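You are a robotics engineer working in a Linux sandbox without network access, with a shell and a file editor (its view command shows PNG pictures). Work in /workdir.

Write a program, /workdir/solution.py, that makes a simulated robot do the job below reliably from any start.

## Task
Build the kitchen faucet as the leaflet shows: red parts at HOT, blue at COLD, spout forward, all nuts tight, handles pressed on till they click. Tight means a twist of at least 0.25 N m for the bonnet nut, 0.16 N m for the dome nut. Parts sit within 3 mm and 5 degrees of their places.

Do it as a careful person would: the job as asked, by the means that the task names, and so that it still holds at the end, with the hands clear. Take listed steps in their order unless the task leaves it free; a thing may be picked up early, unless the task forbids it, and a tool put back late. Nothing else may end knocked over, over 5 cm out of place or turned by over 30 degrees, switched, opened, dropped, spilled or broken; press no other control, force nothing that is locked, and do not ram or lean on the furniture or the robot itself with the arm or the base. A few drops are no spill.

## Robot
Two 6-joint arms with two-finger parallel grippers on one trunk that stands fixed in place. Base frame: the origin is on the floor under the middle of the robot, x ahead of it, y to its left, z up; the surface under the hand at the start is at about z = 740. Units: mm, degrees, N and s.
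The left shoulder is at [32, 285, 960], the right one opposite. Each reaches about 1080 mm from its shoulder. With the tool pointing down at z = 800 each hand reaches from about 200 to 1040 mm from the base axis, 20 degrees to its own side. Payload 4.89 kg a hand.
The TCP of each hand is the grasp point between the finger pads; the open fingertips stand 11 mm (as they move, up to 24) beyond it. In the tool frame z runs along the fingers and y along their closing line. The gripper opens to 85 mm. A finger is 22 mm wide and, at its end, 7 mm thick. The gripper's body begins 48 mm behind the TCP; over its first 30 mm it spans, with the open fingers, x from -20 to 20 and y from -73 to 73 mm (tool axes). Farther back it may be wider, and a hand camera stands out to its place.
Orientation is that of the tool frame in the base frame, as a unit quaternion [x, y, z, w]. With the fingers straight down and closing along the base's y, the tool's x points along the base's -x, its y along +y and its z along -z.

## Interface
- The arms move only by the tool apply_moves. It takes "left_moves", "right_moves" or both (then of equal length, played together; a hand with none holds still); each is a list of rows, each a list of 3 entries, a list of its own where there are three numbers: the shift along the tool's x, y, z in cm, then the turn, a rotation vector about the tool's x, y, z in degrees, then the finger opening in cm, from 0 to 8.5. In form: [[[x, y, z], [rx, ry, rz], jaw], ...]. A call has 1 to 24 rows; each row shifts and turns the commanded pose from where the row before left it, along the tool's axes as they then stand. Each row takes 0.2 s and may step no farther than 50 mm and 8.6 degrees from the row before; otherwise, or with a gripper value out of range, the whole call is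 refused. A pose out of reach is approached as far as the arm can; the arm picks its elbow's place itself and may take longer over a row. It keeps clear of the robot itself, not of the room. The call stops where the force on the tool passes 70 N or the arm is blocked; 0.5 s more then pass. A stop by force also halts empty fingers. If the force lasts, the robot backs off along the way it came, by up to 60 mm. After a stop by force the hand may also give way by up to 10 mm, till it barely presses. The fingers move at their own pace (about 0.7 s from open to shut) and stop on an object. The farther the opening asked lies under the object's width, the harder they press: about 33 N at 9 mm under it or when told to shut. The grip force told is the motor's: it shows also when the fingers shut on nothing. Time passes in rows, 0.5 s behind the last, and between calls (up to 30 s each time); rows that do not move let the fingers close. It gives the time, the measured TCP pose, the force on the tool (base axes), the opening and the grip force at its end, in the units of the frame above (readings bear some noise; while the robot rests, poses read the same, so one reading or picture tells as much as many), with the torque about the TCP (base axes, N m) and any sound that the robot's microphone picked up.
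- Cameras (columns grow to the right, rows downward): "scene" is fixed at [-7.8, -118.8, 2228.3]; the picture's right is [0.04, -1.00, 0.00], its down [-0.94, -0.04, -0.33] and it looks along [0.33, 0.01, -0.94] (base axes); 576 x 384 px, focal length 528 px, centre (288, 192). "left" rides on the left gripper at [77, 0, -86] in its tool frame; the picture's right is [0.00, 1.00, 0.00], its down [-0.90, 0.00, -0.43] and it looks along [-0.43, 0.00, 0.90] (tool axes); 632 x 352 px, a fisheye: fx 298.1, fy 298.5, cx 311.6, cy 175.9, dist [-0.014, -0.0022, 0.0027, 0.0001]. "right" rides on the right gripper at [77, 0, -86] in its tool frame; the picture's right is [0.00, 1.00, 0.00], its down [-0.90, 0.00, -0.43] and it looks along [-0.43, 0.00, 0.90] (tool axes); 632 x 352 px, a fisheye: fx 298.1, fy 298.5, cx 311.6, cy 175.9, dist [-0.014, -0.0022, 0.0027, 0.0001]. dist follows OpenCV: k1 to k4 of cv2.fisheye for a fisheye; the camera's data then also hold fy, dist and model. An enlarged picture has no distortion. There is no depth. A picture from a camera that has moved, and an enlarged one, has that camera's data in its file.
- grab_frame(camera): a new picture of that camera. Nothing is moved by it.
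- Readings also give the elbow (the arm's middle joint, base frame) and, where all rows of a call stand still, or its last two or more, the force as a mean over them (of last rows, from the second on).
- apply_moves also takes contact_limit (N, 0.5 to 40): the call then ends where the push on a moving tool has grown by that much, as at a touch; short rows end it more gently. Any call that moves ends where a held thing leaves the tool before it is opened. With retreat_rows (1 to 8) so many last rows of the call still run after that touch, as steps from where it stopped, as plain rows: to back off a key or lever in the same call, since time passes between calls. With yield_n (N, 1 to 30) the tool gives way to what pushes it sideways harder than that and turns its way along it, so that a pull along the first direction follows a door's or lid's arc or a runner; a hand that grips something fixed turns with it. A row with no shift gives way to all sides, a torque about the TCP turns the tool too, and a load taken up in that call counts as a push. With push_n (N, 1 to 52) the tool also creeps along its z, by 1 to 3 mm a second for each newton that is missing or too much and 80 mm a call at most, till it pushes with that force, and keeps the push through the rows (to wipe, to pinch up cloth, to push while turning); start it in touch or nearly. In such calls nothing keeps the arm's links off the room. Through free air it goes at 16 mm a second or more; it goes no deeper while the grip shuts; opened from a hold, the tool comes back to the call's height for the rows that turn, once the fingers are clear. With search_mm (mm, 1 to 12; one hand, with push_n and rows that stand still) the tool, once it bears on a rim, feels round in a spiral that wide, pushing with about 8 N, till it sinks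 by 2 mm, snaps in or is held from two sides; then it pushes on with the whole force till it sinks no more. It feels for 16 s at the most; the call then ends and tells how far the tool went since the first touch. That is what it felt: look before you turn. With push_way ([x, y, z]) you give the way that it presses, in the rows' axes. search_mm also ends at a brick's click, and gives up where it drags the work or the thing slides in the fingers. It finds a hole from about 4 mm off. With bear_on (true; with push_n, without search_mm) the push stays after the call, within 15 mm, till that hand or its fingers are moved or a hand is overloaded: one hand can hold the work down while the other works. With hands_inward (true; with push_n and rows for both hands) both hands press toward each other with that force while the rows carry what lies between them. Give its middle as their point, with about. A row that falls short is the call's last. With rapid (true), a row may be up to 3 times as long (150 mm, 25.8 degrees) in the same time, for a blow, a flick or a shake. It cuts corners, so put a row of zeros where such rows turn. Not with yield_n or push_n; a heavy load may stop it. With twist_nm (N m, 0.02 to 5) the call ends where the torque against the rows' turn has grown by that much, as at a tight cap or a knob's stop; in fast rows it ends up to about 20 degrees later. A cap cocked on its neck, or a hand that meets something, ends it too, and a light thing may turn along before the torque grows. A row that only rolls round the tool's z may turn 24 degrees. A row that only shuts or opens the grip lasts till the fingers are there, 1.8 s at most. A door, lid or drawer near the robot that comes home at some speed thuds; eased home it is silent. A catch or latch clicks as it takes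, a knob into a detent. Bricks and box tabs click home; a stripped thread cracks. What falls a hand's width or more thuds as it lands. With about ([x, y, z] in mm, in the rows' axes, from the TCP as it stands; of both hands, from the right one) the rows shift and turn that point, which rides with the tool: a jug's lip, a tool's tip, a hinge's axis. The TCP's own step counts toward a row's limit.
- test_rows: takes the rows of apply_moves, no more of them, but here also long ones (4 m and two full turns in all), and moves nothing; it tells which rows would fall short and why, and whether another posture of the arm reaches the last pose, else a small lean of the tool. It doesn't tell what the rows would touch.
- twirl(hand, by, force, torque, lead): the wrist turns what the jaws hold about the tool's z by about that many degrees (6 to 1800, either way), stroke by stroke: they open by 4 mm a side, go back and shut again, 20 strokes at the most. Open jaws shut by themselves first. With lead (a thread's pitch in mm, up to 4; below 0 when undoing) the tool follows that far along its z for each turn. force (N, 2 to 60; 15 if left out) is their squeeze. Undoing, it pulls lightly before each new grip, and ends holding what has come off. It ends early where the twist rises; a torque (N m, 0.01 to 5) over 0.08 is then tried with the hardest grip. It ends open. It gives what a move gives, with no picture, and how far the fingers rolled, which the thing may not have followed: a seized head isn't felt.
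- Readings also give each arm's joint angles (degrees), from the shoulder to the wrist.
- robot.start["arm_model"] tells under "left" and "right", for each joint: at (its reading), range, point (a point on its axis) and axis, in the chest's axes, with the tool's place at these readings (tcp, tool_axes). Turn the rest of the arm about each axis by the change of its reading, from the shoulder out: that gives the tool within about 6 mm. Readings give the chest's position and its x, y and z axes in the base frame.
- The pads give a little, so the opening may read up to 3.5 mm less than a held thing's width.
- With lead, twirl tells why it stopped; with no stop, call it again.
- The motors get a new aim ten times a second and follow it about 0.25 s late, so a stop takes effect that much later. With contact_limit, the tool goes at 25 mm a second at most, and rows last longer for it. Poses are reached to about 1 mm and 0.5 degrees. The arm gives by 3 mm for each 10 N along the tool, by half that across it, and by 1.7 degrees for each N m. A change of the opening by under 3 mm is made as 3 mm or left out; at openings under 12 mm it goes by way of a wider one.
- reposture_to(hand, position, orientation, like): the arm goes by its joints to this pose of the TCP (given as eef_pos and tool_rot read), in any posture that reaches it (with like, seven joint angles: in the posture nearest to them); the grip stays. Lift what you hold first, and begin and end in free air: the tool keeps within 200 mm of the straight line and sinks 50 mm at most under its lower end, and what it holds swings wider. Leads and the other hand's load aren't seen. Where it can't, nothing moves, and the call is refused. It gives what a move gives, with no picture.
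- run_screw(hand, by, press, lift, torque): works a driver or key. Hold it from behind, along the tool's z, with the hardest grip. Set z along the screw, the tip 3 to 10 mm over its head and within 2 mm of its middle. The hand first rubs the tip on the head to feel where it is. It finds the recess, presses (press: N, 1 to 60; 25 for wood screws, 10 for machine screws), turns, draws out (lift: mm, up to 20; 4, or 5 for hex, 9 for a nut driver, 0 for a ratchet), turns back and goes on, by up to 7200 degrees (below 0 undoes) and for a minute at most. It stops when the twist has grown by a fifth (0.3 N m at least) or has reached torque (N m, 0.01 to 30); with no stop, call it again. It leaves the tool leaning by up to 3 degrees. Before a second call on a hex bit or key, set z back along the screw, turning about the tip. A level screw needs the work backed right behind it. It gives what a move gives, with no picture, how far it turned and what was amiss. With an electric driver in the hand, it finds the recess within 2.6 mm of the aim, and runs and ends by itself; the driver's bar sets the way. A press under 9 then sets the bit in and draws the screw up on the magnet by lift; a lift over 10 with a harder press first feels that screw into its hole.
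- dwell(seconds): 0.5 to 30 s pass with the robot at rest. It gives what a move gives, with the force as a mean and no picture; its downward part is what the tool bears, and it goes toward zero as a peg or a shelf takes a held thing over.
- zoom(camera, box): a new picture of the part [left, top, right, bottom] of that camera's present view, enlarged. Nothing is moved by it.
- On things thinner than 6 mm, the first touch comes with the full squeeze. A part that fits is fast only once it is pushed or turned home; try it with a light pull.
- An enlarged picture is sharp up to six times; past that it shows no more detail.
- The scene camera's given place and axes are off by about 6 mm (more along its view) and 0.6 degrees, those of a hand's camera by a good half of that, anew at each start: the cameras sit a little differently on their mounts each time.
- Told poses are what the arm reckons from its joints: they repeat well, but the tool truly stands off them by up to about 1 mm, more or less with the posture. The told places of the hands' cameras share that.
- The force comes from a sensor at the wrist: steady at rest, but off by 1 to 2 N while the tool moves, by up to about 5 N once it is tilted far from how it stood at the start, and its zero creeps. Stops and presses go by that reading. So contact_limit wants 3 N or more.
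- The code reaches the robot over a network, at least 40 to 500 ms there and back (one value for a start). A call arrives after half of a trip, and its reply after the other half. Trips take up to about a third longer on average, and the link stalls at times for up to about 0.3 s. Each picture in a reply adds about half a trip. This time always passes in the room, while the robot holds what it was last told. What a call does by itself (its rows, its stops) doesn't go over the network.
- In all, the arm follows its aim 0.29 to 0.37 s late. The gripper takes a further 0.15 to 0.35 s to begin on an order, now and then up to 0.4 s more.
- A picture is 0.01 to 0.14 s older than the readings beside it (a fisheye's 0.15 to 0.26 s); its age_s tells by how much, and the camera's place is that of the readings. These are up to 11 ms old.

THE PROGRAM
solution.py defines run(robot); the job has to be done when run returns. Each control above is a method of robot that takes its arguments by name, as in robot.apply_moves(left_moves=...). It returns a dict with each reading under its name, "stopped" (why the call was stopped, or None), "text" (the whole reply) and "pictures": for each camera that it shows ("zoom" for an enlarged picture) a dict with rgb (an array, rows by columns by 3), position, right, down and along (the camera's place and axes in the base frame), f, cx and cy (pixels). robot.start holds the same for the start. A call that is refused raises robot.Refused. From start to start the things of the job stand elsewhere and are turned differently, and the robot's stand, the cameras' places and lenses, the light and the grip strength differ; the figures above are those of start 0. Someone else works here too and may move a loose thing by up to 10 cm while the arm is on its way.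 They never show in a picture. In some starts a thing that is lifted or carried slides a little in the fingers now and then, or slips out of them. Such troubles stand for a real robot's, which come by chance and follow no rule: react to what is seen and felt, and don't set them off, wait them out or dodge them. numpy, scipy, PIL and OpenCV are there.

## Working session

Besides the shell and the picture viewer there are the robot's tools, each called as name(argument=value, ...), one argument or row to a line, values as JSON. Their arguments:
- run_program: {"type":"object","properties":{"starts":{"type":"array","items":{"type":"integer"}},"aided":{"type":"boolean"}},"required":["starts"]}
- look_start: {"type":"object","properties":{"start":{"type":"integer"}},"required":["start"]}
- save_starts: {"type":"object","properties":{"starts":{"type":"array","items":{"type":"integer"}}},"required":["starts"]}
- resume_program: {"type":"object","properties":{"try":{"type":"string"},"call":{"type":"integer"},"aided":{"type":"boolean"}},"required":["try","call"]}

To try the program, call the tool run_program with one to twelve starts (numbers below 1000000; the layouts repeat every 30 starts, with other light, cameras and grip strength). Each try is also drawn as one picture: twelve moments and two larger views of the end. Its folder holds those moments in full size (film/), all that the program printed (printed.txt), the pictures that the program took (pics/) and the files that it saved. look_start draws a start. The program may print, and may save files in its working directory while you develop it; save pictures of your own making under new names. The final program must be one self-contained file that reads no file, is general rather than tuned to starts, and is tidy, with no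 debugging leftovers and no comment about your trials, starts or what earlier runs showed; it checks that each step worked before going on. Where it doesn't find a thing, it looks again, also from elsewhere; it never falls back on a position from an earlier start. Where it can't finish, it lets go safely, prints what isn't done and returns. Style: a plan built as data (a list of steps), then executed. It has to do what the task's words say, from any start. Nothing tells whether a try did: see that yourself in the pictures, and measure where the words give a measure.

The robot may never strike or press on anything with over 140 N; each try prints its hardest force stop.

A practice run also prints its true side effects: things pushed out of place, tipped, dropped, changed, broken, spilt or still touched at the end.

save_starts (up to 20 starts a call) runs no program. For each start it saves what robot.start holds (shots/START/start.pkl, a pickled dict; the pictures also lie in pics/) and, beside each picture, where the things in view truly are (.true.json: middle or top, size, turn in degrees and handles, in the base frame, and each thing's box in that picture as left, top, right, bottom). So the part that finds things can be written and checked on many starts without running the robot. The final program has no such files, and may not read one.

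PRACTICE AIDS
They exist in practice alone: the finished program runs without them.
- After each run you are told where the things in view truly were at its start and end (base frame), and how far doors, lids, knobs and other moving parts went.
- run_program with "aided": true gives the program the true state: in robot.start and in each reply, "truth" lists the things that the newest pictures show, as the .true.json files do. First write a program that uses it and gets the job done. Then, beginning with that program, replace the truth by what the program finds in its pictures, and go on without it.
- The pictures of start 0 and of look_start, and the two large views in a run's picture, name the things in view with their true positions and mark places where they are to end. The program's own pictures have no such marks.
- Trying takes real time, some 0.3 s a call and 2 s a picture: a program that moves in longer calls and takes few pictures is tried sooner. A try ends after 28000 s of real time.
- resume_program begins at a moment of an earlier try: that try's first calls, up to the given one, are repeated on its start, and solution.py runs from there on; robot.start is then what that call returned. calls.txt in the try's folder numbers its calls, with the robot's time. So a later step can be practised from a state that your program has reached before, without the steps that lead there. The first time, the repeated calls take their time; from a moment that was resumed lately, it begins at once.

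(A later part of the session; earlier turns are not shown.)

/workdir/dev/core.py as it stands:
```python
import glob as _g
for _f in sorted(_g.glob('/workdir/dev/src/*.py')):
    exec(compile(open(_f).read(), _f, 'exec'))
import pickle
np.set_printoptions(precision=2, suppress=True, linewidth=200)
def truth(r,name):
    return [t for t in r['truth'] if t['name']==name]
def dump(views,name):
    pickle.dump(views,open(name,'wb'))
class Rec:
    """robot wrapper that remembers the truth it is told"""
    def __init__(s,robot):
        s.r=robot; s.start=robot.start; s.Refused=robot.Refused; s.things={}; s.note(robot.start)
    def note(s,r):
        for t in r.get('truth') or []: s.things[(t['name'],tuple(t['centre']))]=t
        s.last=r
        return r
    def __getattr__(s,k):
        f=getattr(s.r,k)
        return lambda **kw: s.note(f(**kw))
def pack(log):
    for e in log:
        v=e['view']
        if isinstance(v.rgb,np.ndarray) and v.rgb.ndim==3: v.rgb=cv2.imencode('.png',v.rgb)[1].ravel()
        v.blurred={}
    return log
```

View /workdir/runs/044_start354/film.png

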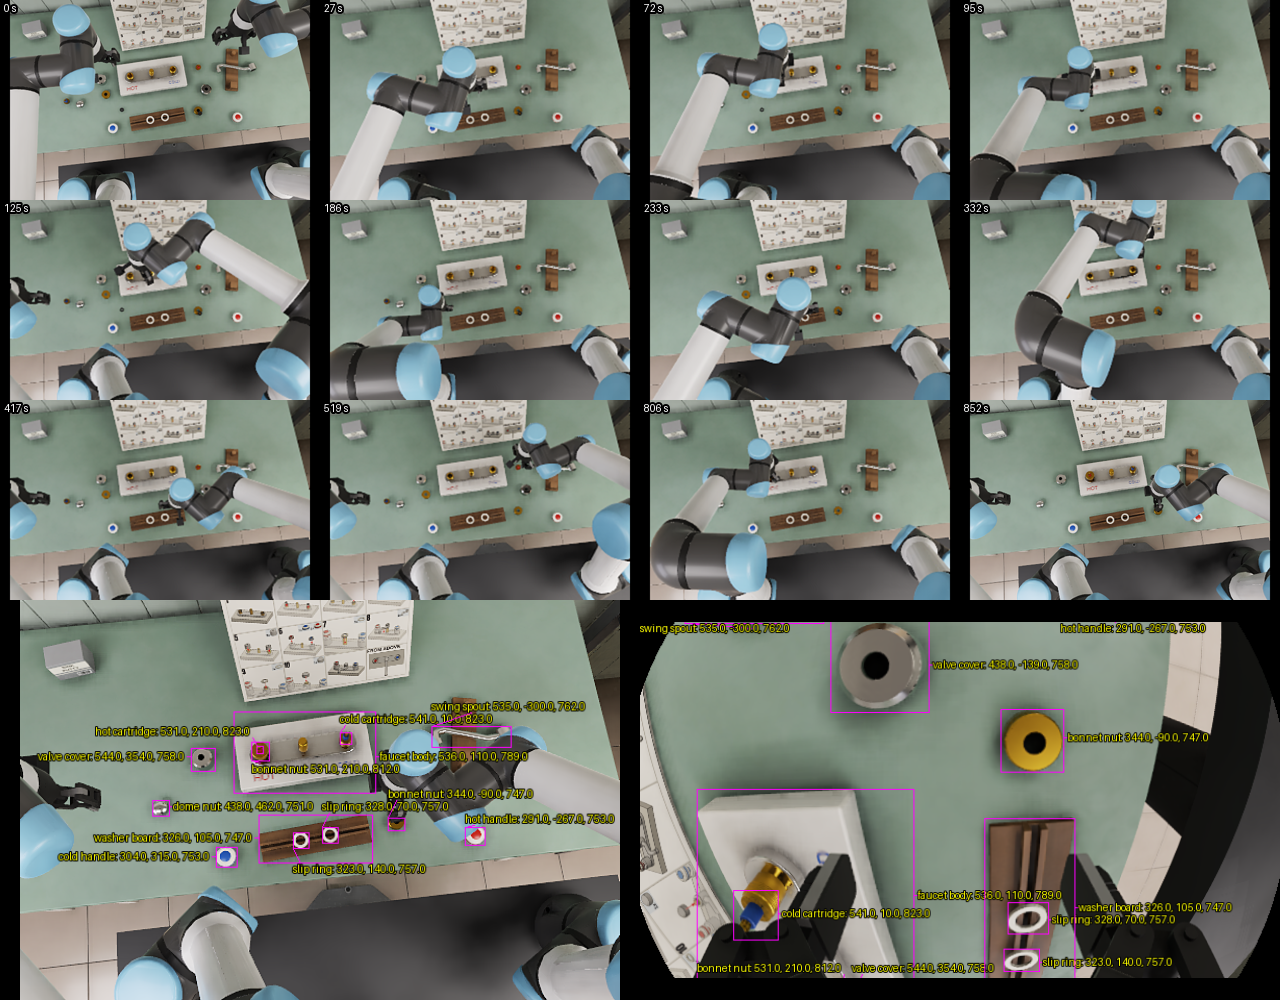

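View /workdir/runs/044_start340/film.png

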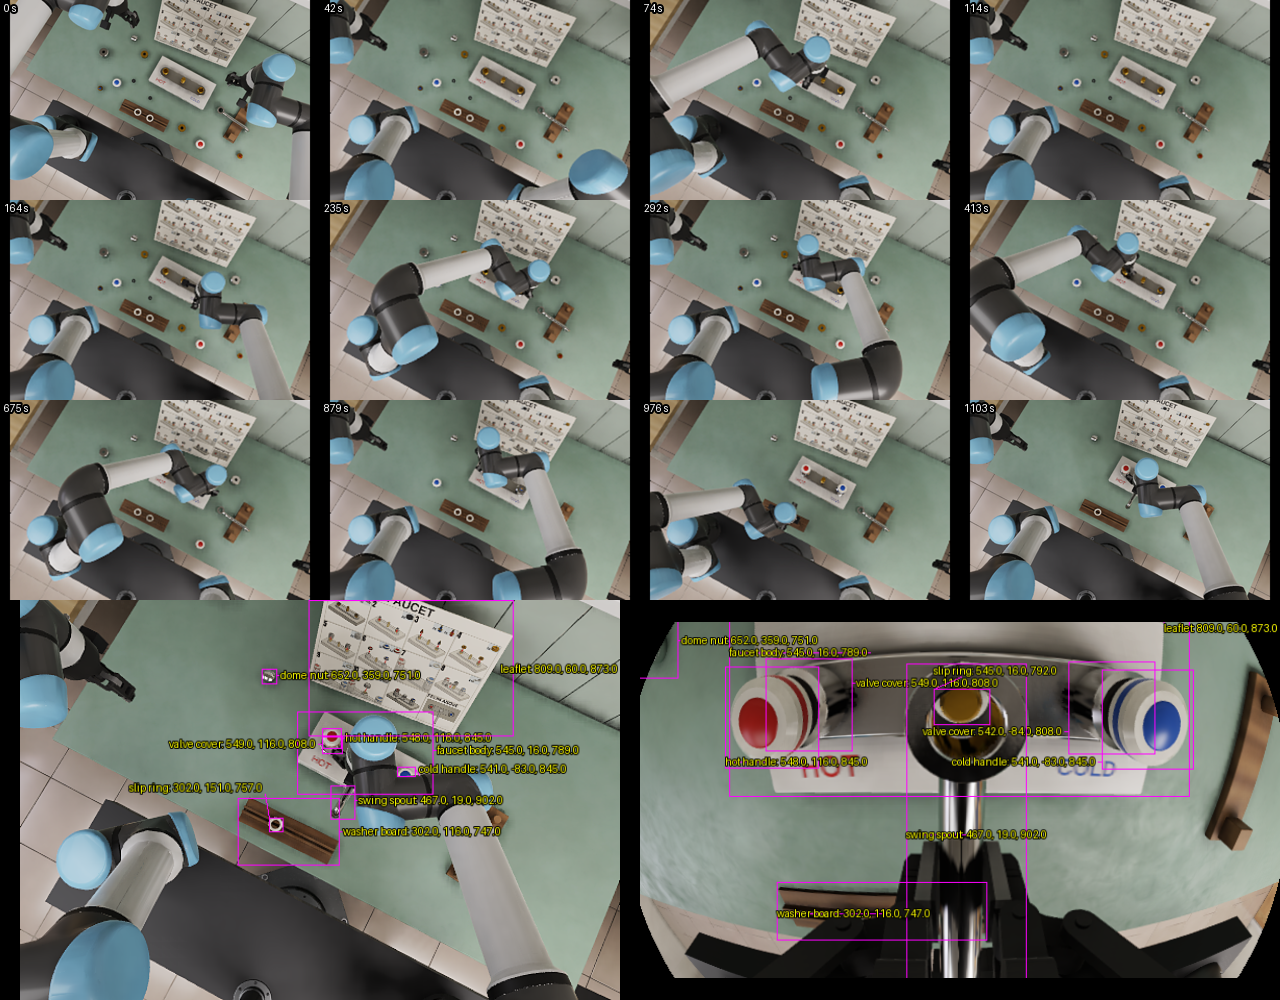

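```bash
cd /workdir; cat dev/src/40_motion.py; sed -n 75,209p dev/src/10_hand.py
```

```text
# ---------------------------------------------------------------- moving about

PARKING = np.array([380.0, 520.0, 1080.0])
FLIGHT_LEVEL = TABLE + 120.0
CARRY_LEVEL = TABLE + 52.0
RETREAT = 45.0


@functools.cache
def gripper_points(*openings):
    """Points all through the gripper at these openings, its camera and its flange, in the tool's axes."""
    boxes = [box for opening in openings for box in finger_boxes(opening)[:-1]]
    boxes += [finger_boxes(85.0)[-1], ([55, -28, -125], [100, 28, -72]), ([-42, -42, -200], [42, 42, -110])]
    points = []
    for low, high in boxes:
        step = 3.5 if high[2] > 0 else 12.0
        ticks = [np.linspace(a, b, int((b - a) / step) + 2) for a, b in zip(low, high)]
        points.append(np.stack(np.meshgrid(*ticks), -1).reshape(-1, 3))
    return np.vstack(points)


def arm_points(hand, pose, openings):
    """Points of the gripper and of the forearm's underside, with the tool at a pose."""
    wrist, back, plane = hand.wrist(pose.place, pose.axes)
    forearm = level_grid(wrist + plane @ [-70, 60 * hand.side, 0], 220, 110, 20.0,
                         wrist[2] - 58 - 100 * max(back[2], 0), heading(plane[:, 0]))
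    return np.vstack([pose.apply(gripper_points(*openings)), forearm.reshape(-1, 3)])


def ways_out(pose):
    """A round from a pose along the ways by which the tool may leave it: back along the fingers, or up."""
    places = [pose.place, pose.apply(-RETREAT * UP)]
    places += [at(place, max(place[2], FLIGHT_LEVEL)) for place in places[::-1]] + places[:1]
    return [Pose(place, pose.axes) for place in places]


@dataclass
class Option:
    """A pose for a tool, the fingers' openings there, and the last straight stretch that leads to it."""
    cost: float
    hand: Hand
    pose: Pose
    openings: tuple
    runup: np.ndarray = field(default_factory=lambda: np.zeros(3))

    @property
    def start(self):
        return Pose(self.pose.place - self.runup, self.pose.axes)

    @property
    def exits(self):
        return ways_out(self.pose) if self.runup.any() else [self.pose]

    def like(self, other, angle):
        return (np.linalg.norm(self.pose.place - other.pose.place) < 15
                and np.linalg.norm(turn_of(self.pose.axes.T @ other.pose.axes)) < angle)


def cheapest(options, *extras):
    """Options in the order of their whole cost; the extra costs are worked out only where they matter."""
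    heap = sorted((option.cost, k, 0) for k, option in enumerate(options))
    while heap:
        cost, k, stage = heapq.heappop(heap)
        if stage == len(extras):
            yield options[k]
        elif (extra := extras[stage](options[k])) < 40:
            heapq.heappush(heap, (cost + extra, k, stage + 1))


class Pilot:
    """Takes the hands about, clear of each other and of all that the room holds.

    tried: grips that were tried before; where a thing still lies there, other ones are preferred.
    """

    def __init__(self, room, hands):
        self.room, self.hands, self.tried = room, hands, []

    def approach(self, options, aside=None):
        """Goes to the start of the best option that is clear and within reach, and gives that option or None."""
        terrain = self.room.terrain(aside)
        layers = [(terrain.widened(margin), weight, clear) for margin, weight, clear in
                  ((1, 500.0, 1.0), (4, 7.0, -1.5), (9, 2.0, -1.5))]

        def effort(option):
            hand, goal = option.hand, option.pose
            spin = abs(hand.twist(goal.place, goal.axes) - hand.twist(hand.place, hand.axes))
            return (max(hand.strain(pose.place, pose.axes) for pose in [option.start] + option.exits[:2]) + spin / 150
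                    + gap(goal.place, hand.place) / 500 + gap(goal.place, hand.base) / 500
                    + 4 * sum(option.like(other, 32) for other in self.tried))

        def risk(option):
            points = arm_points(option.hand, option.pose, option.openings)
            points = np.vstack([points - share * option.runup for share in (0.0, 0.3, 1.0)])
            return sum(weight * ramp(np.max(layer.under(points) - points[:, 2]), clear, clear + 4)
                       for layer, weight, clear in layers)

        refused = {hand: [] for hand in self.hands}
        for option in cheapest(options, effort, risk):
            hand = option.hand
            if len(refused[hand]) >= 16 or any(option.like(other, 12) for other in refused[hand]):
                continue
            self.make_way(hand)
            route = self.route(hand, option.start, option.openings[0])
            if hand.reaches(route, option.exits):
                if not hand.load:
                    hand.jaw = option.openings[0]
                hand.follow(route)
                return option
            refused[hand].append(option)
        return None

    def make_way(self, hand):
        for other in self.hands:
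            if other is not hand:
                self.park(other)

    def park(self, hand):
        goal = Pose(PARKING * [1, hand.side, 1], tool())
        if np.linalg.norm(hand.place - goal.place) > 10:
            hand.follow(self.route(hand, goal, hand.jaw))

    def route(self, hand, goal, opening):
        """Poses that lead up, across at a safe height and down to a goal; round the leaflet if that is shorter."""
        terrain = self.room.terrain().widened(16)
        routes = [self.crossing(hand, [], goal, opening, terrain)]
        top = max(pose.place[2] for pose in routes[0])
        if "leaflet" in self.room.furniture and top > max(hand.place[2], goal.place[2], TABLE + 220) + 1:
            left, right, front = self.room.furniture["leaflet"].apply([[-110, 330, 0], [-110, -330, 0], [-250, 0, 0]])
            routes += [self.crossing(hand, vias, goal, opening, terrain)
                       for vias in ([left], [right], [front], [left, right], [right, left])]
        route = min(routes, key=lambda poses: np.abs(np.diff([pose.place for pose in poses], axis=0) * [1, 1, 3]).sum())
        rise = [Pose(place, hand.axes) for place in subdivided(np.array([hand.place, route[1].place]), 18.0)]
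        sink = [Pose(place, goal.axes) for place in subdivided(np.array([route[-2].place, goal.place]), 18.0)]
        return (rise[1:] + rise[-1:] if len(rise) > 2 else []) + route[2:-1] + (sink if len(sink) > 2 else [goal])

    @staticmethod
    def crossing(hand, vias, goal, opening, terrain):
        """The hand's pose, poses along a line through the vias that keep over the terrain, and the goal."""
        start = hand.pose
        line = np.array([start.place, *vias, goal.place])
        lengths = np.concatenate([[0], np.cumsum(gap(line[1:], line[:-1]) + 1e-3)])
        spin = abs(hand.twist(goal.place, goal.axes) - hand.twist(start.place, start.axes))
        shares = np.linspace(0, 1, int(max(lengths[-1] / 30, (spin + angle_between(start.axis, goal.axis)) / 7)) + 2)
        places = np.stack([np.interp(shares * lengths[-1], lengths, line[:, k]) for k in range(3)], -1)
        places[:, 2] = np.interp(shares, [0, 1], line[[0, -1], 2])
        least = np.minimum(np.interp(shares, [0, 1], gap(line[[0, -1]], hand.base)), 320)
        outward = (places - hand.base) * [1, 1, 0]
        places += unit(outward) * np.maximum(least - gap(places, hand.base), 0)[:, None]
        poses = [Pose(*pair) for pair in zip(places, hand.between(start, goal, places, shares))]
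        levels = []
        for pose in poses:
            points = arm_points(hand, pose, (float(round(hand.opening)), opening))
            if hand.load:
                points = np.vstack([points, pose.carrying(hand.held).apply(hand.load.shape.surface(5.0))])
            rise = np.max(np.maximum(terrain.under(points) + 14, CARRY_LEVEL) - points[:, 2])
            levels.append(max(pose.place[2] + rise, 0.0 if hand.load else FLIGHT_LEVEL))
        levels = np.maximum(places[:, 2], ndimage.grey_dilation(levels, structure=-12.0 * np.maximum(
            np.abs(np.arange(-12, 13)) - 1, 0), mode="nearest"))
        return [start] + [Pose(at(pose.place, level), pose.axes) for pose, level in zip(poses, levels)] + [goal]
        self.mount = np.zeros(6)
        self.jaw = 85.0
        self.load = self.held = self.span = None
        self.clicks = 0
        self.read(robot.start)

    def read(self, reply):
        self.place = np.array(reply[self.name + "_eef_pos"], float)
        self.axes = Rotation.from_quat(reply[self.name + "_tool_rot"]).as_matrix()
        self.opening, self.squeeze = reply[self.name + "_opening"], reply[self.name + "_grasp_force"]
        self.clicks += "snap" in reply["text"]
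        self.aim = self.pose
        return reply

    def expect(self, aim, travel=0.0):
        """Takes a pose for the aim; the readings count the more against it, the longer the way was."""
        shift, spin = self.place - aim.place, turn_of(aim.axes.T @ self.axes)
        if np.linalg.norm(shift) < 2.5 and np.linalg.norm(spin) < 0.6:
            self.aim = Pose(aim.place + min(0.25 + travel / 150, 1.0) * shift, aim.axes @ turn(0.25 * spin))

    @property
    def pose(self):
        return Pose(self.place, self.axes)

    @property
    def load_pose(self):
        return self.pose.carrying(self.held)

    @property
    def gripping(self):
        return self.opening > self.jaw + 1.0 and self.squeeze > 2.0

    def wrist(self, places, axes):
        """For tool poses: the wrist's first joint, the way to it from the last one, and the axes of the arm's plane."""
        lasts = places - 242.0 * axes[..., 2]
        aside = self.side * np.degrees(np.arcsin(np.minimum(134 / gap(lasts, self.base), 1)))
        planes = turn(np.multiply.outer(heading(lasts - self.base) + aside, UP))
        backs = unit(np.cross(planes[..., 1], axes[..., 2]))
        return lasts + 100.0 * backs, backs, planes

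    def twist(self, places, axes):
        """How far the wrist's last joint stands from the middle of its range."""
        return heading(np.einsum("...i,...ij->...j", self.wrist(places, axes)[1], axes))

    def strain(self, places, axes):
        """A cost that rises toward the arm's limits and the other shoulder; above 20 it probably can't get there."""
        wrists, _, planes = self.wrist(places, axes)
        ahead, above = np.sum((wrists - self.base) * planes[..., 0], -1), wrists[..., 2] - self.base[2]
        spares = [(ahead - np.interp(above, [40, 140], [150, 70])) / 25, (806 - np.hypot(ahead, above)) / 50,
                  (169 - np.abs(self.twist(places, axes))) / 25,
                  (gap(places - 142.0 * axes[..., 2], [147, -317 * self.side]) - 135) / 60]
        return sum(2 * ramp(spare, 1, 0) + 25 * (spare < 0) - 10 * np.minimum(spare, 0) for spare in spares)

    def between(self, start, end, places, shares):
        """Tool axes on the way between two poses, such that the wrist stays within its range."""
        def bearing(points):
            return heading(self.wrist(points, DOWNWARD)[2][..., 0])

        twists = np.array([self.twist(pose.place, pose.axes) for pose in (start, end)])
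        twists += wrap([yaw_of(pose.axes) - bearing(pose.place) for pose in (start, end)] - twists)
        upright = [turn(-UP * yaw_of(pose.axes)) @ pose.axes for pose in (start, end)]
        tilt = turn_of(upright[0].T @ upright[1])
        yaws = bearing(places) + np.interp(shares, [0, 1], twists)
        return turn(yaws[:, None] * UP) @ upright[0] @ turn(shares[:, None] * tilt)

    def rows(self, stops, stride, swivel=8.0):
        """Rows that lead straight from each pose of stops to the next."""
        rows, last = [], self.aim
        for stop in stops:
            shift, spin = stop.place - last.place, turn_of(last.axes.T @ stop.axes)
            count = int(np.ceil(max(np.linalg.norm(shift) / stride, np.linalg.norm(spin) / swivel, 0.5)))
            for k in range(count):
                axes = last.axes @ turn(spin * k / count)
                rows.append([(shift @ axes / count / 10).tolist(), (spin / count).tolist(), self.jaw / 10])
            last = stop
        return rows

    def reaches(self, route, stops):
        """Whether the arm can follow a route and then go through some further poses."""
        sparse = route[:-1:len(route) // 14 + 1] + route[-1:] + stops
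        try:
            reply = self.robot.test_rows(**{self.name + "_moves": self.rows(sparse, 1000.0, 170.0)})
        except self.robot.Refused:
            return False
        return "fall short" not in reply["text"]

    def play(self, rows, **options):
        for first in range(0, len(rows), 24):
            reply = self.read(self.robot.apply_moves(**{self.name + "_moves": rows[first:first + 24]}, **options))
            if self.load and not self.gripping:
                raise Setback(f"the {self.load.name} slipped out of the {self.name} hand")
            if reply["stopped"]:
                break
        return reply

    def still(self, count):
        return [[[0, 0, 0], [0, 0, 0], self.jaw / 10]] * count

    def follow(self, stops, stride=45.0, leeway=6.0):
        """Moves through free air and comes to rest at the last pose."""
        travel = np.linalg.norm(stops[-1].place - self.place)
        reply = self.play(self.rows(stops, stride) + self.still(2))
        if reply["stopped"]:
            raise Setback(f"the {self.name} hand was stopped: {reply['stopped']}")
        if np.linalg.norm(self.place - stops[-1].place) > leeway:
            raise Setback(f"the {self.name} hand fell short")
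        self.expect(stops[-1], travel)

    def shift(self, vector):
        self.follow([Pose(self.aim.place + vector, self.aim.axes)], 15.0, leeway=25.0)

    def feel(self, vector, limit=4.0):
        """Moves slowly till a touch; tells whether there was one."""
        start, way = self.aim, unit(vector)
        touched = self.play(self.rows([Pose(start.place + vector, start.axes)], 3.0), contact_limit=limit)["stopped"]
        self.expect(Pose(start.place + (way * (way @ (self.place - start.place)) if touched else vector), start.axes))
        return bool(touched)

    def set_jaw(self, opening):
        aim, self.jaw = self.aim, float(np.clip(opening, 0.0, 85.0))
        self.play(self.still(1))
        self.expect(aim)

    def look(self, point, radius):
        """An enlarged picture that shows about that radius round a point."""
        axes = self.axes @ turn(self.mount[3:]) @ CAMERA_AXES
        local = (point - self.place - self.axes @ (CAMERA_PLACE + self.mount[:3])) @ axes
        off_axis = np.arctan2(np.hypot(*local[:2]), local[2])
        middle = np.array([self.lens["cx"], self.lens["cy"]]) + self.lens["f"] * off_axis * unit(local[:2])
        half = max(self.lens["f"] * np.arctan(radius / np.linalg.norm(local)), 52.0)
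        size = np.array(self.lens["rgb"].shape[1::-1])
        half = np.minimum(half, size / 2)
        middle = np.clip(middle, half, size - half)
        box = [int(round(edge)) for edge in (*(middle - half), *(middle + half))]
        return View(self.robot.zoom(camera=self.name, box=box)["pictures"]["zoom"], self.opening, self.mount)
```

```bash
cd /workdir; for d in runs/04[124]_*; do echo -n "${d#runs/}: "; awk '{ if ($4=="twirl") printf "%d ", $2-p; p=$2 }' $d/calls.txt; echo; done; head -12 dev/lv.py; sed -n 372,384p runs/044_start354/calls.txt | tr '\n' ';'
```

```text
041_start316: 67 24 77 66 23 12 
041_start317: 69 25 70 23 68 24 13 
041_start318: 68 25 79 68 24 13 
041_start319: 69 25 67 38 68 25 13 
041_start320: 68 24 68 25 68 26 13 
041_start321: 67 25 67 24 67 22 12 
041_start322: 69 25 65 26 69 26 14 
041_start323: 66 35 67 22 66 24 21 
042_start306: 65 36 80 65 26 12 
042_start309: 69 25 77 68 26 13 
042_start324: 
042_start325: 68 24 81 24 65 26 13 
042_start326: 65 27 76 65 26 12 
042_start327: 69 23 68 24 68 25 13 
042_start328: 66 23 67 24 66 25 12 
042_start329: 69 26 70 23 70 25 23 
044_start330: 67 25 68 22 68 24 13 
044_start331: 64 25 75 65 25 12 
044_start332: 68 23 76 66 26 13 
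044_start333: 69 26 71 23 69 25 13 
044_start334: 69 24 69 23 68 26 23 
044_start335: 68 25 69 25 69 25 13 
044_start337: 67 39 72 23 69 25 13 
044_start338: 64 27 66 27 68 24 13 
044_start340: 67 25 68 23 
044_start341: 67 37 68 22 68 23 13 
044_start342: 70 24 70 22 69 26 13 
044_start354: 68 76 13 
import sys; sys.path.insert(0,'/workdir/dev')
from core import *
def tile(ims,out,cols,size,labels=None):
    T=[]
    for i,im in enumerate(ims):
        t=cv2.resize(np.ascontiguousarray(im),(size,int(size*im.shape[0]/im.shape[1])),interpolation=cv2.INTER_AREA)
        if labels: cv2.putText(t,str(labels[i]),(3,12),0,0.42,(255,255,0),1)
        T.append(t)
    while len(T)%cols: T.append(T[0]*0)
    cv2.imwrite(out,np.vstack([np.hstack(T[i:i+cols]) for i in range(0,len(T),cols)])[...,::-1])
def load(path,M=None):
    log,th=pickle.load(open(path,'rb'))
372 653.2 s zoom;373 654.3 s test_rows;374 656.2 s apply_moves;375 656.5 s zoom;376 659.7 s apply_moves;377 660.8 s apply_moves;378 662.0 s apply_moves;379 730.2 s twirl;380 806.3 s twirl;381 819.6 s twirl;382 821.5 s apply_moves;383 821.9 s test_rows;384 823.9 s apply_moves;
```

resume_program(
  try="runs/044_start354",
  call=379,
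)

```text
start 354: the program ran to its end; ended at 835 s after 2 calls; force stops 1, the hardest at 70 N; side effects: none; picture: runs/045_start354/film.png
truly, at the start (base frame, mm): faucet body middle [536.0, 110.0, 789.0], turned -87.0 degrees; seat washer middle [389.0, 269.0, 743.0], turned -29.0 degrees; hot cartridge middle [556.0, -121.0, 763.0], turned 114.0 degrees; valve cover middle [544.0, 354.0, 758.0], turned 9.0 degrees; seat washer middle [328.0, -95.0, 758.0], turned -43.0 degrees; cold cartridge middle [456.0, 523.0, 763.0], turned 65.0 degrees; valve cover middle [438.0, -139.0, 758.0], turned -168.0 degrees; slip ring middle [323.0, 140.0, 757.0], turned -86.0 degrees; swing spout middle [535.0, -300.0, 762.0], turned -18.0 degrees; slip ring middle [328.0, 70.0, 757.0], turned -86.0 degrees; bonnet nut middle [470.0, 338.0, 747.0], turned 165.0 degrees; hot handle middle [291.0, -267.0, 753.0], turned -110.0 degrees; bonnet nut middle [344.0, -90.0, 747.0], turned -133.0 degrees; cold handle middle [304.0, 315.0, 753.0], turned -16.0 degrees; dome nut middle [438.0, 462.0, 751.0], turned 28.0 degrees; spout rest middle [528.0, -285.0, 763.0], turned -101.0 degrees
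truly, at the end (base frame, mm): faucet body middle [536.0, 110.0, 789.0], turned -87.0 degrees; seat washer middle [532.0, 210.0, 797.0], turned -45.0 degrees; hot cartridge middle [531.0, 210.0, 823.0], turned 144.0 degrees; valve cover middle [544.0, 354.0, 758.0], turned 9.0 degrees; seat washer middle [541.0, 10.0, 797.0], turned -45.0 degrees; cold cartridge middle [541.0, 10.0, 823.0], turned 10.0 degrees; valve cover middle [438.0, -139.0, 758.0], turned -168.0 degrees; slip ring middle [323.0, 140.0, 757.0], turned -86.0 degrees; swing spout middle [535.0, -300.0, 762.0], turned -18.0 degrees; slip ring middle [328.0, 70.0, 757.0], turned -86.0 degrees; bonnet nut middle [531.0, 210.0, 812.0], turned 141.0 degrees; hot handle middle [291.0, -267.0, 753.0], turned -110.0 degrees; bonnet nut middle [344.0, -90.0, 747.0], turned -133.0 degrees; cold handle middle [304.0, 315.0, 753.0], turned -16.0 degrees; dome nut middle [438.0, 462.0, 751.0], turned 28.0 degrees; washer board middle [326.0, 105.0, 747.0], turned -86.0 degrees
, 89.2, -155.9]
left_elbow: [191.0, 393.1, 1364.0]
right_eef_pos: [380.6, -520.8, 1078.4]
right_tool_rot: [-0.002, 1.0, 0.001, -0.002]
right_wrist_force: [-0.1, 0.5, 0.6]
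right_mean force: [-0.03, 0.56, 0.45]
right_ft_torque: [-0.08, -0.02, 0.0]
right_opening: 85.0
right_grasp_force: 0.1
right_joint angles: [-41.0, -25.4, 0.0, 118.8, 93.2, 90.0, -41.1]
right_elbow: [-73.1, -294.8, 1344.0]
chest position: [-0.0, -0.1, 960.1]
chest axes: [[1.0, 0.0, 0.0], [0.0, 1.0, 0.0], [0.0, 0.0, 1.0]]
stops so far: 1, the hardest at 70 N
fingers rolled: 1020.0
strokes: 7
STOPPED the twist at the wrist rose to the torque asked for
time_s: 767.2
left_eef_pos: [532.0, 210.1, 831.8]
left_tool_rot: [-0.011, 1.0, -0.005, 0.003]
left_wrist_force: [-0.1, -0.7, 0.4]
left_mean force: [0.0, -0.59, 0.15]
left_ft_torque: [0.12, 0.0, 0.02]
left_opening: 56.9
left_grasp_force: 0.0
left_joint angles: [8.7, 18.3, 0.0, 119.5, 138.1, 89.4, 9.9]
left_elbow: [191.0, 393.1, 1364.0]
right_eef_pos: [380.6, -520.8, 1078.4]
right_tool_rot: [-0.002, 1.0, 0.001, -0.002]
right_wrist_force: [0.0, 0.7, 0.2]
right_mean force: [0.1, 0.58, 0.36]
right_ft_torque: [-0.1, 0.0, 0.01]
right_opening: 85.0
right_grasp_force: 0.1
right_joint angles: [-41.0, -25.4, 0.0, 118.8, 93.2, 90.0, -41.1]
right_elbow: [-73.1, -294.8, 1344.0]
chest position: [-0.0, -0.1, 960.1]
chest axes: [[1.0, 0.0, 0.0], [0.0, 1.0, 0.0], [0.0, 0.0, 1.0]]
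stops so far: 1, the hardest at 70 N
fingers rolled: 181.0
strokes: 4
stopped: the twist at the wrist rose to the torque asked for
STOPPED the twist at the wrist rose to the torque asked for
time_s: 834.8
left_eef_pos: [531.9, 210.6, 831.0]
left_tool_rot: [0.677, 0.736, -0.007, 0.005]
left_wrist_force: [-0.1, -0.9, 0.1]
left_mean force: [-0.18, -0.78, 0.19]
left_ft_torque: [0.14, 0.0, 0.02]
left_opening: 57.3
left_grasp_force: 0.1
left_joint angles: [8.4, 18.4, 0.0, 119.4, 137.8, 89.0, -76.8]
left_elbow: [191.0, 393.9, 1363.0]
right_eef_pos: [380.6, -520.8, 1078.4]
right_tool_rot: [-0.002, 1.0, 0.001, -0.002]
right_wrist_force: [-0.1, 0.5, 0.5]
right_mean force: [0.03, 0.55, 0.47]
right_ft_torque: [-0.08, -0.02, 0.0]
right_opening: 85.0
right_grasp_force: 0.0
right_joint angles: [-41.0, -25.4, 0.0, 118.8, 93.2, 90.0, -41.1]
right_elbow: [-73.1, -294.8, 1344.0]
chest position: [-0.0, -0.1, 960.1]
chest axes: [[1.0, 0.0, 0.0], [0.0, 1.0, 0.0], [0.0, 0.0, 1.0]]
stops so far: 1, the hardest at 70 N
fingers rolled: 600.0
strokes: 8
stopped: the twist at the wrist rose to the torque asked for
```

```bash
cd /workdir; grep -v '^right\|^chest\|elbow' runs/045_start354/printed.txt | head -40; ls runs/045_start354; cat runs/045_start354/calls.txt | tail -5; for r in 034_start54 035_start84 043_start324; do grep -n 'twirl' runs/$r/log.txt | head -3 | cut -c1-200; done
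```

```text
START time_s: 730.2
left_eef_pos: [531.6, 210.2, 832.1]
left_tool_rot: [0.991, 0.135, -0.001, 0.007]
left_wrist_force: [0.4, 0.0, 0.1]
left_mean force: [-0.15, -0.3, -0.12]
left_ft_torque: [0.01, 0.06, 0.03]
left_opening: 57.3
left_grasp_force: 0.2
left_joint angles: [8.6, 18.2, 0.0, 119.4, 137.8, 89.2, -155.9]
stops so far: 1, the hardest at 70 N
fingers rolled: 1020.0
strokes: 7
STOPPED the twist at the wrist rose to the torque asked for
time_s: 767.2
left_eef_pos: [532.0, 210.1, 831.8]
left_tool_rot: [-0.011, 1.0, -0.005, 0.003]
left_wrist_force: [-0.1, -0.7, 0.4]
left_mean force: [0.0, -0.59, 0.15]
left_ft_torque: [0.12, 0.0, 0.02]
left_opening: 56.9
left_grasp_force: 0.0
left_joint angles: [8.7, 18.3, 0.0, 119.5, 138.1, 89.4, 9.9]
stops so far: 1, the hardest at 70 N
fingers rolled: 181.0
strokes: 4
stopped: the twist at the wrist rose to the torque asked for
STOPPED the twist at the wrist rose to the torque asked for
time_s: 834.8
left_eef_pos: [531.9, 210.6, 831.0]
left_tool_rot: [0.677, 0.736, -0.007, 0.005]
left_wrist_force: [-0.1, -0.9, 0.1]
left_mean force: [-0.18, -0.78, 0.19]
left_ft_torque: [0.14, 0.0, 0.02]
left_opening: 57.3
left_grasp_force: 0.1
left_joint angles: [8.4, 18.4, 0.0, 119.4, 137.8, 89.0, -76.8]
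stops so far: 1, the hardest at 70 N
fingers rolled: 600.0
strokes: 8
stopped: the twist at the wrist rose to the torque asked for
calls.txt
film
film.png
printed.txt
solution.py
377 660.8 s apply_moves
378 662.0 s apply_moves
379 730.2 s twirl
380 767.2 s twirl
381 834.8 s twirl
109:[964s c448]    stop: twirl None fingers rolled: 1030.0 strokes: 7
110:[989s c449]    stop: twirl the twist at the wrist rose to the torque asked for fingers rolled: 38.0 strokes: 2
130:[1150s c497]    stop: twirl the twist at the wrist rose to the torque asked for fingers rolled: 1033.0 strokes: 8
98:[700s c383]    stop: twirl None fingers rolled: 1020.0 strokes: 7
99:[725s c384]    stop: twirl the twist at the wrist rose to the torque asked for fingers rolled: 61.0 strokes: 3
119:[863s c433]    stop: twirl the twist at the wrist rose to the torque asked for fingers rolled: 1055.0 strokes: 8
```

```bash
cd /workdir; cat /tmp/m_old.txt; head -c 300 solution.py; diff -r /tmp/src_bak16 dev/src
```

```text
overview                   cpu   8.0 {'VmHWM': 271, 'RssAnon': 149} 
inspect seat washer 12     cpu   4.0 {'VmHWM': 271, 'RssAnon': 175} [323.8  72.4 766.4] 0.6616
 grasp                     cpu   0.5 {'VmHWM': 285, 'RssAnon': 188} 
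inspect seat washer 72     cpu  11.4 {'VmHWM': 352, 'RssAnon': 211} [327.1  68.8 755.6] 0.6154
 grasp                     cpu   0.4 {'VmHWM': 352, 'RssAnon': 176} 
inspect hot handle 12      cpu   8.5 {'VmHWM': 352, 'RssAnon': 201} [335.6  69.9 744. ] 0.0000
 grasp                     cpu   1.9 {'VmHWM': 352, 'RssAnon': 199} 
inspect valve cover 45     cpu  12.3 {'VmHWM': 352, 'RssAnon': 233} [351.8  65.7 775.5] 0.3421
 grasp                     cpu   1.1 {'VmHWM': 352, 'RssAnon': 197} 
overview                   cpu   8.2 {'VmHWM': 394, 'RssAnon': 264} 
inspect bonnet nut 12      cpu   7.7 {'VmHWM': 394, 'RssAnon': 264} [327.8  69.1 749.6] 0.0000
 grasp                     cpu   1.1 {'VmHWM': 394, 'RssAnon': 279} 
inspect slip ring 12       cpu   0.4 {'VmHWM': 394, 'RssAnon': 279} [331.   68.9 751. ] 0.9647
 grasp                     cpu   1.6 {'VmHWM': 394, 'RssAnon': 283} 
inspect swing spout 12     cpu  17.9 {'VmHWM': 394, 'RssAnon': 283} [345.3  68.2 746.5] 0.5136
 grasp                     cpu   5.2 {'VmHWM': 394, 'RssAnon': 284} 
inspect dome nut 12        cpu   5.5 {'VmHWM': 394, 'RssAnon': 284} [331.   68.9 750.6] 0.4646
 grasp                     cpu   1.0 {'VmHWM': 394, 'RssAnon': 303} 
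def run(robot):
    print("START", robot.start["text"][:900])
    for _ in range(2):
        reply = robot.twirl(hand="left", by=1800, force=20, torque=0.38, lead=1.5)
        print("STOPPED", reply["stopped"])
        print(reply["text"][:1100])
diff -r /tmp/src_bak16/20_shapes.py dev/src/20_shapes.py
161,162c161
<         points = points[::len(points) // 100 + 1]
<         shifts[:, 2] = np.max(ground.under(points + shifts[:, None]) - points[:, 2], 1)
---
>         shifts[:, 2] = np.max([ground.under(point + shifts) - point[2] for point in points[::len(points) // 100 + 1]], 0)
169,171c168,171
<         pixels = (view.project(points + shifts[:, None]) + 0.5) / shrink + 1
<         pixels = np.clip(pixels, 0, np.array(maps.shape[:0:-1]) - 1).astype(int)
<         scores += maps[ways, pixels[..., 1], pixels[..., 0]].sum(1)
---
>         for batch in np.array_split(np.arange(len(shifts)), len(shifts) // 400 + 1):
>             pixels = (view.project(points + shifts[batch, None]) + 0.5) / shrink + 1
>             pixels = np.clip(pixels, 0, np.array(maps.shape[:0:-1]) - 1).astype(int)
>             scores[batch] += maps[ways, pixels[..., 1], pixels[..., 0]].sum(1)
diff -r /tmp/src_bak16/45_grips.py dev/src/45_grips.py
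78c78
< @functools.cache
---
> @functools.lru_cache(1)
diff -r /tmp/src_bak16/50_job.py dev/src/50_job.py
46a47
>         View.blurred.cache_clear()  # the chart needs the memory
```

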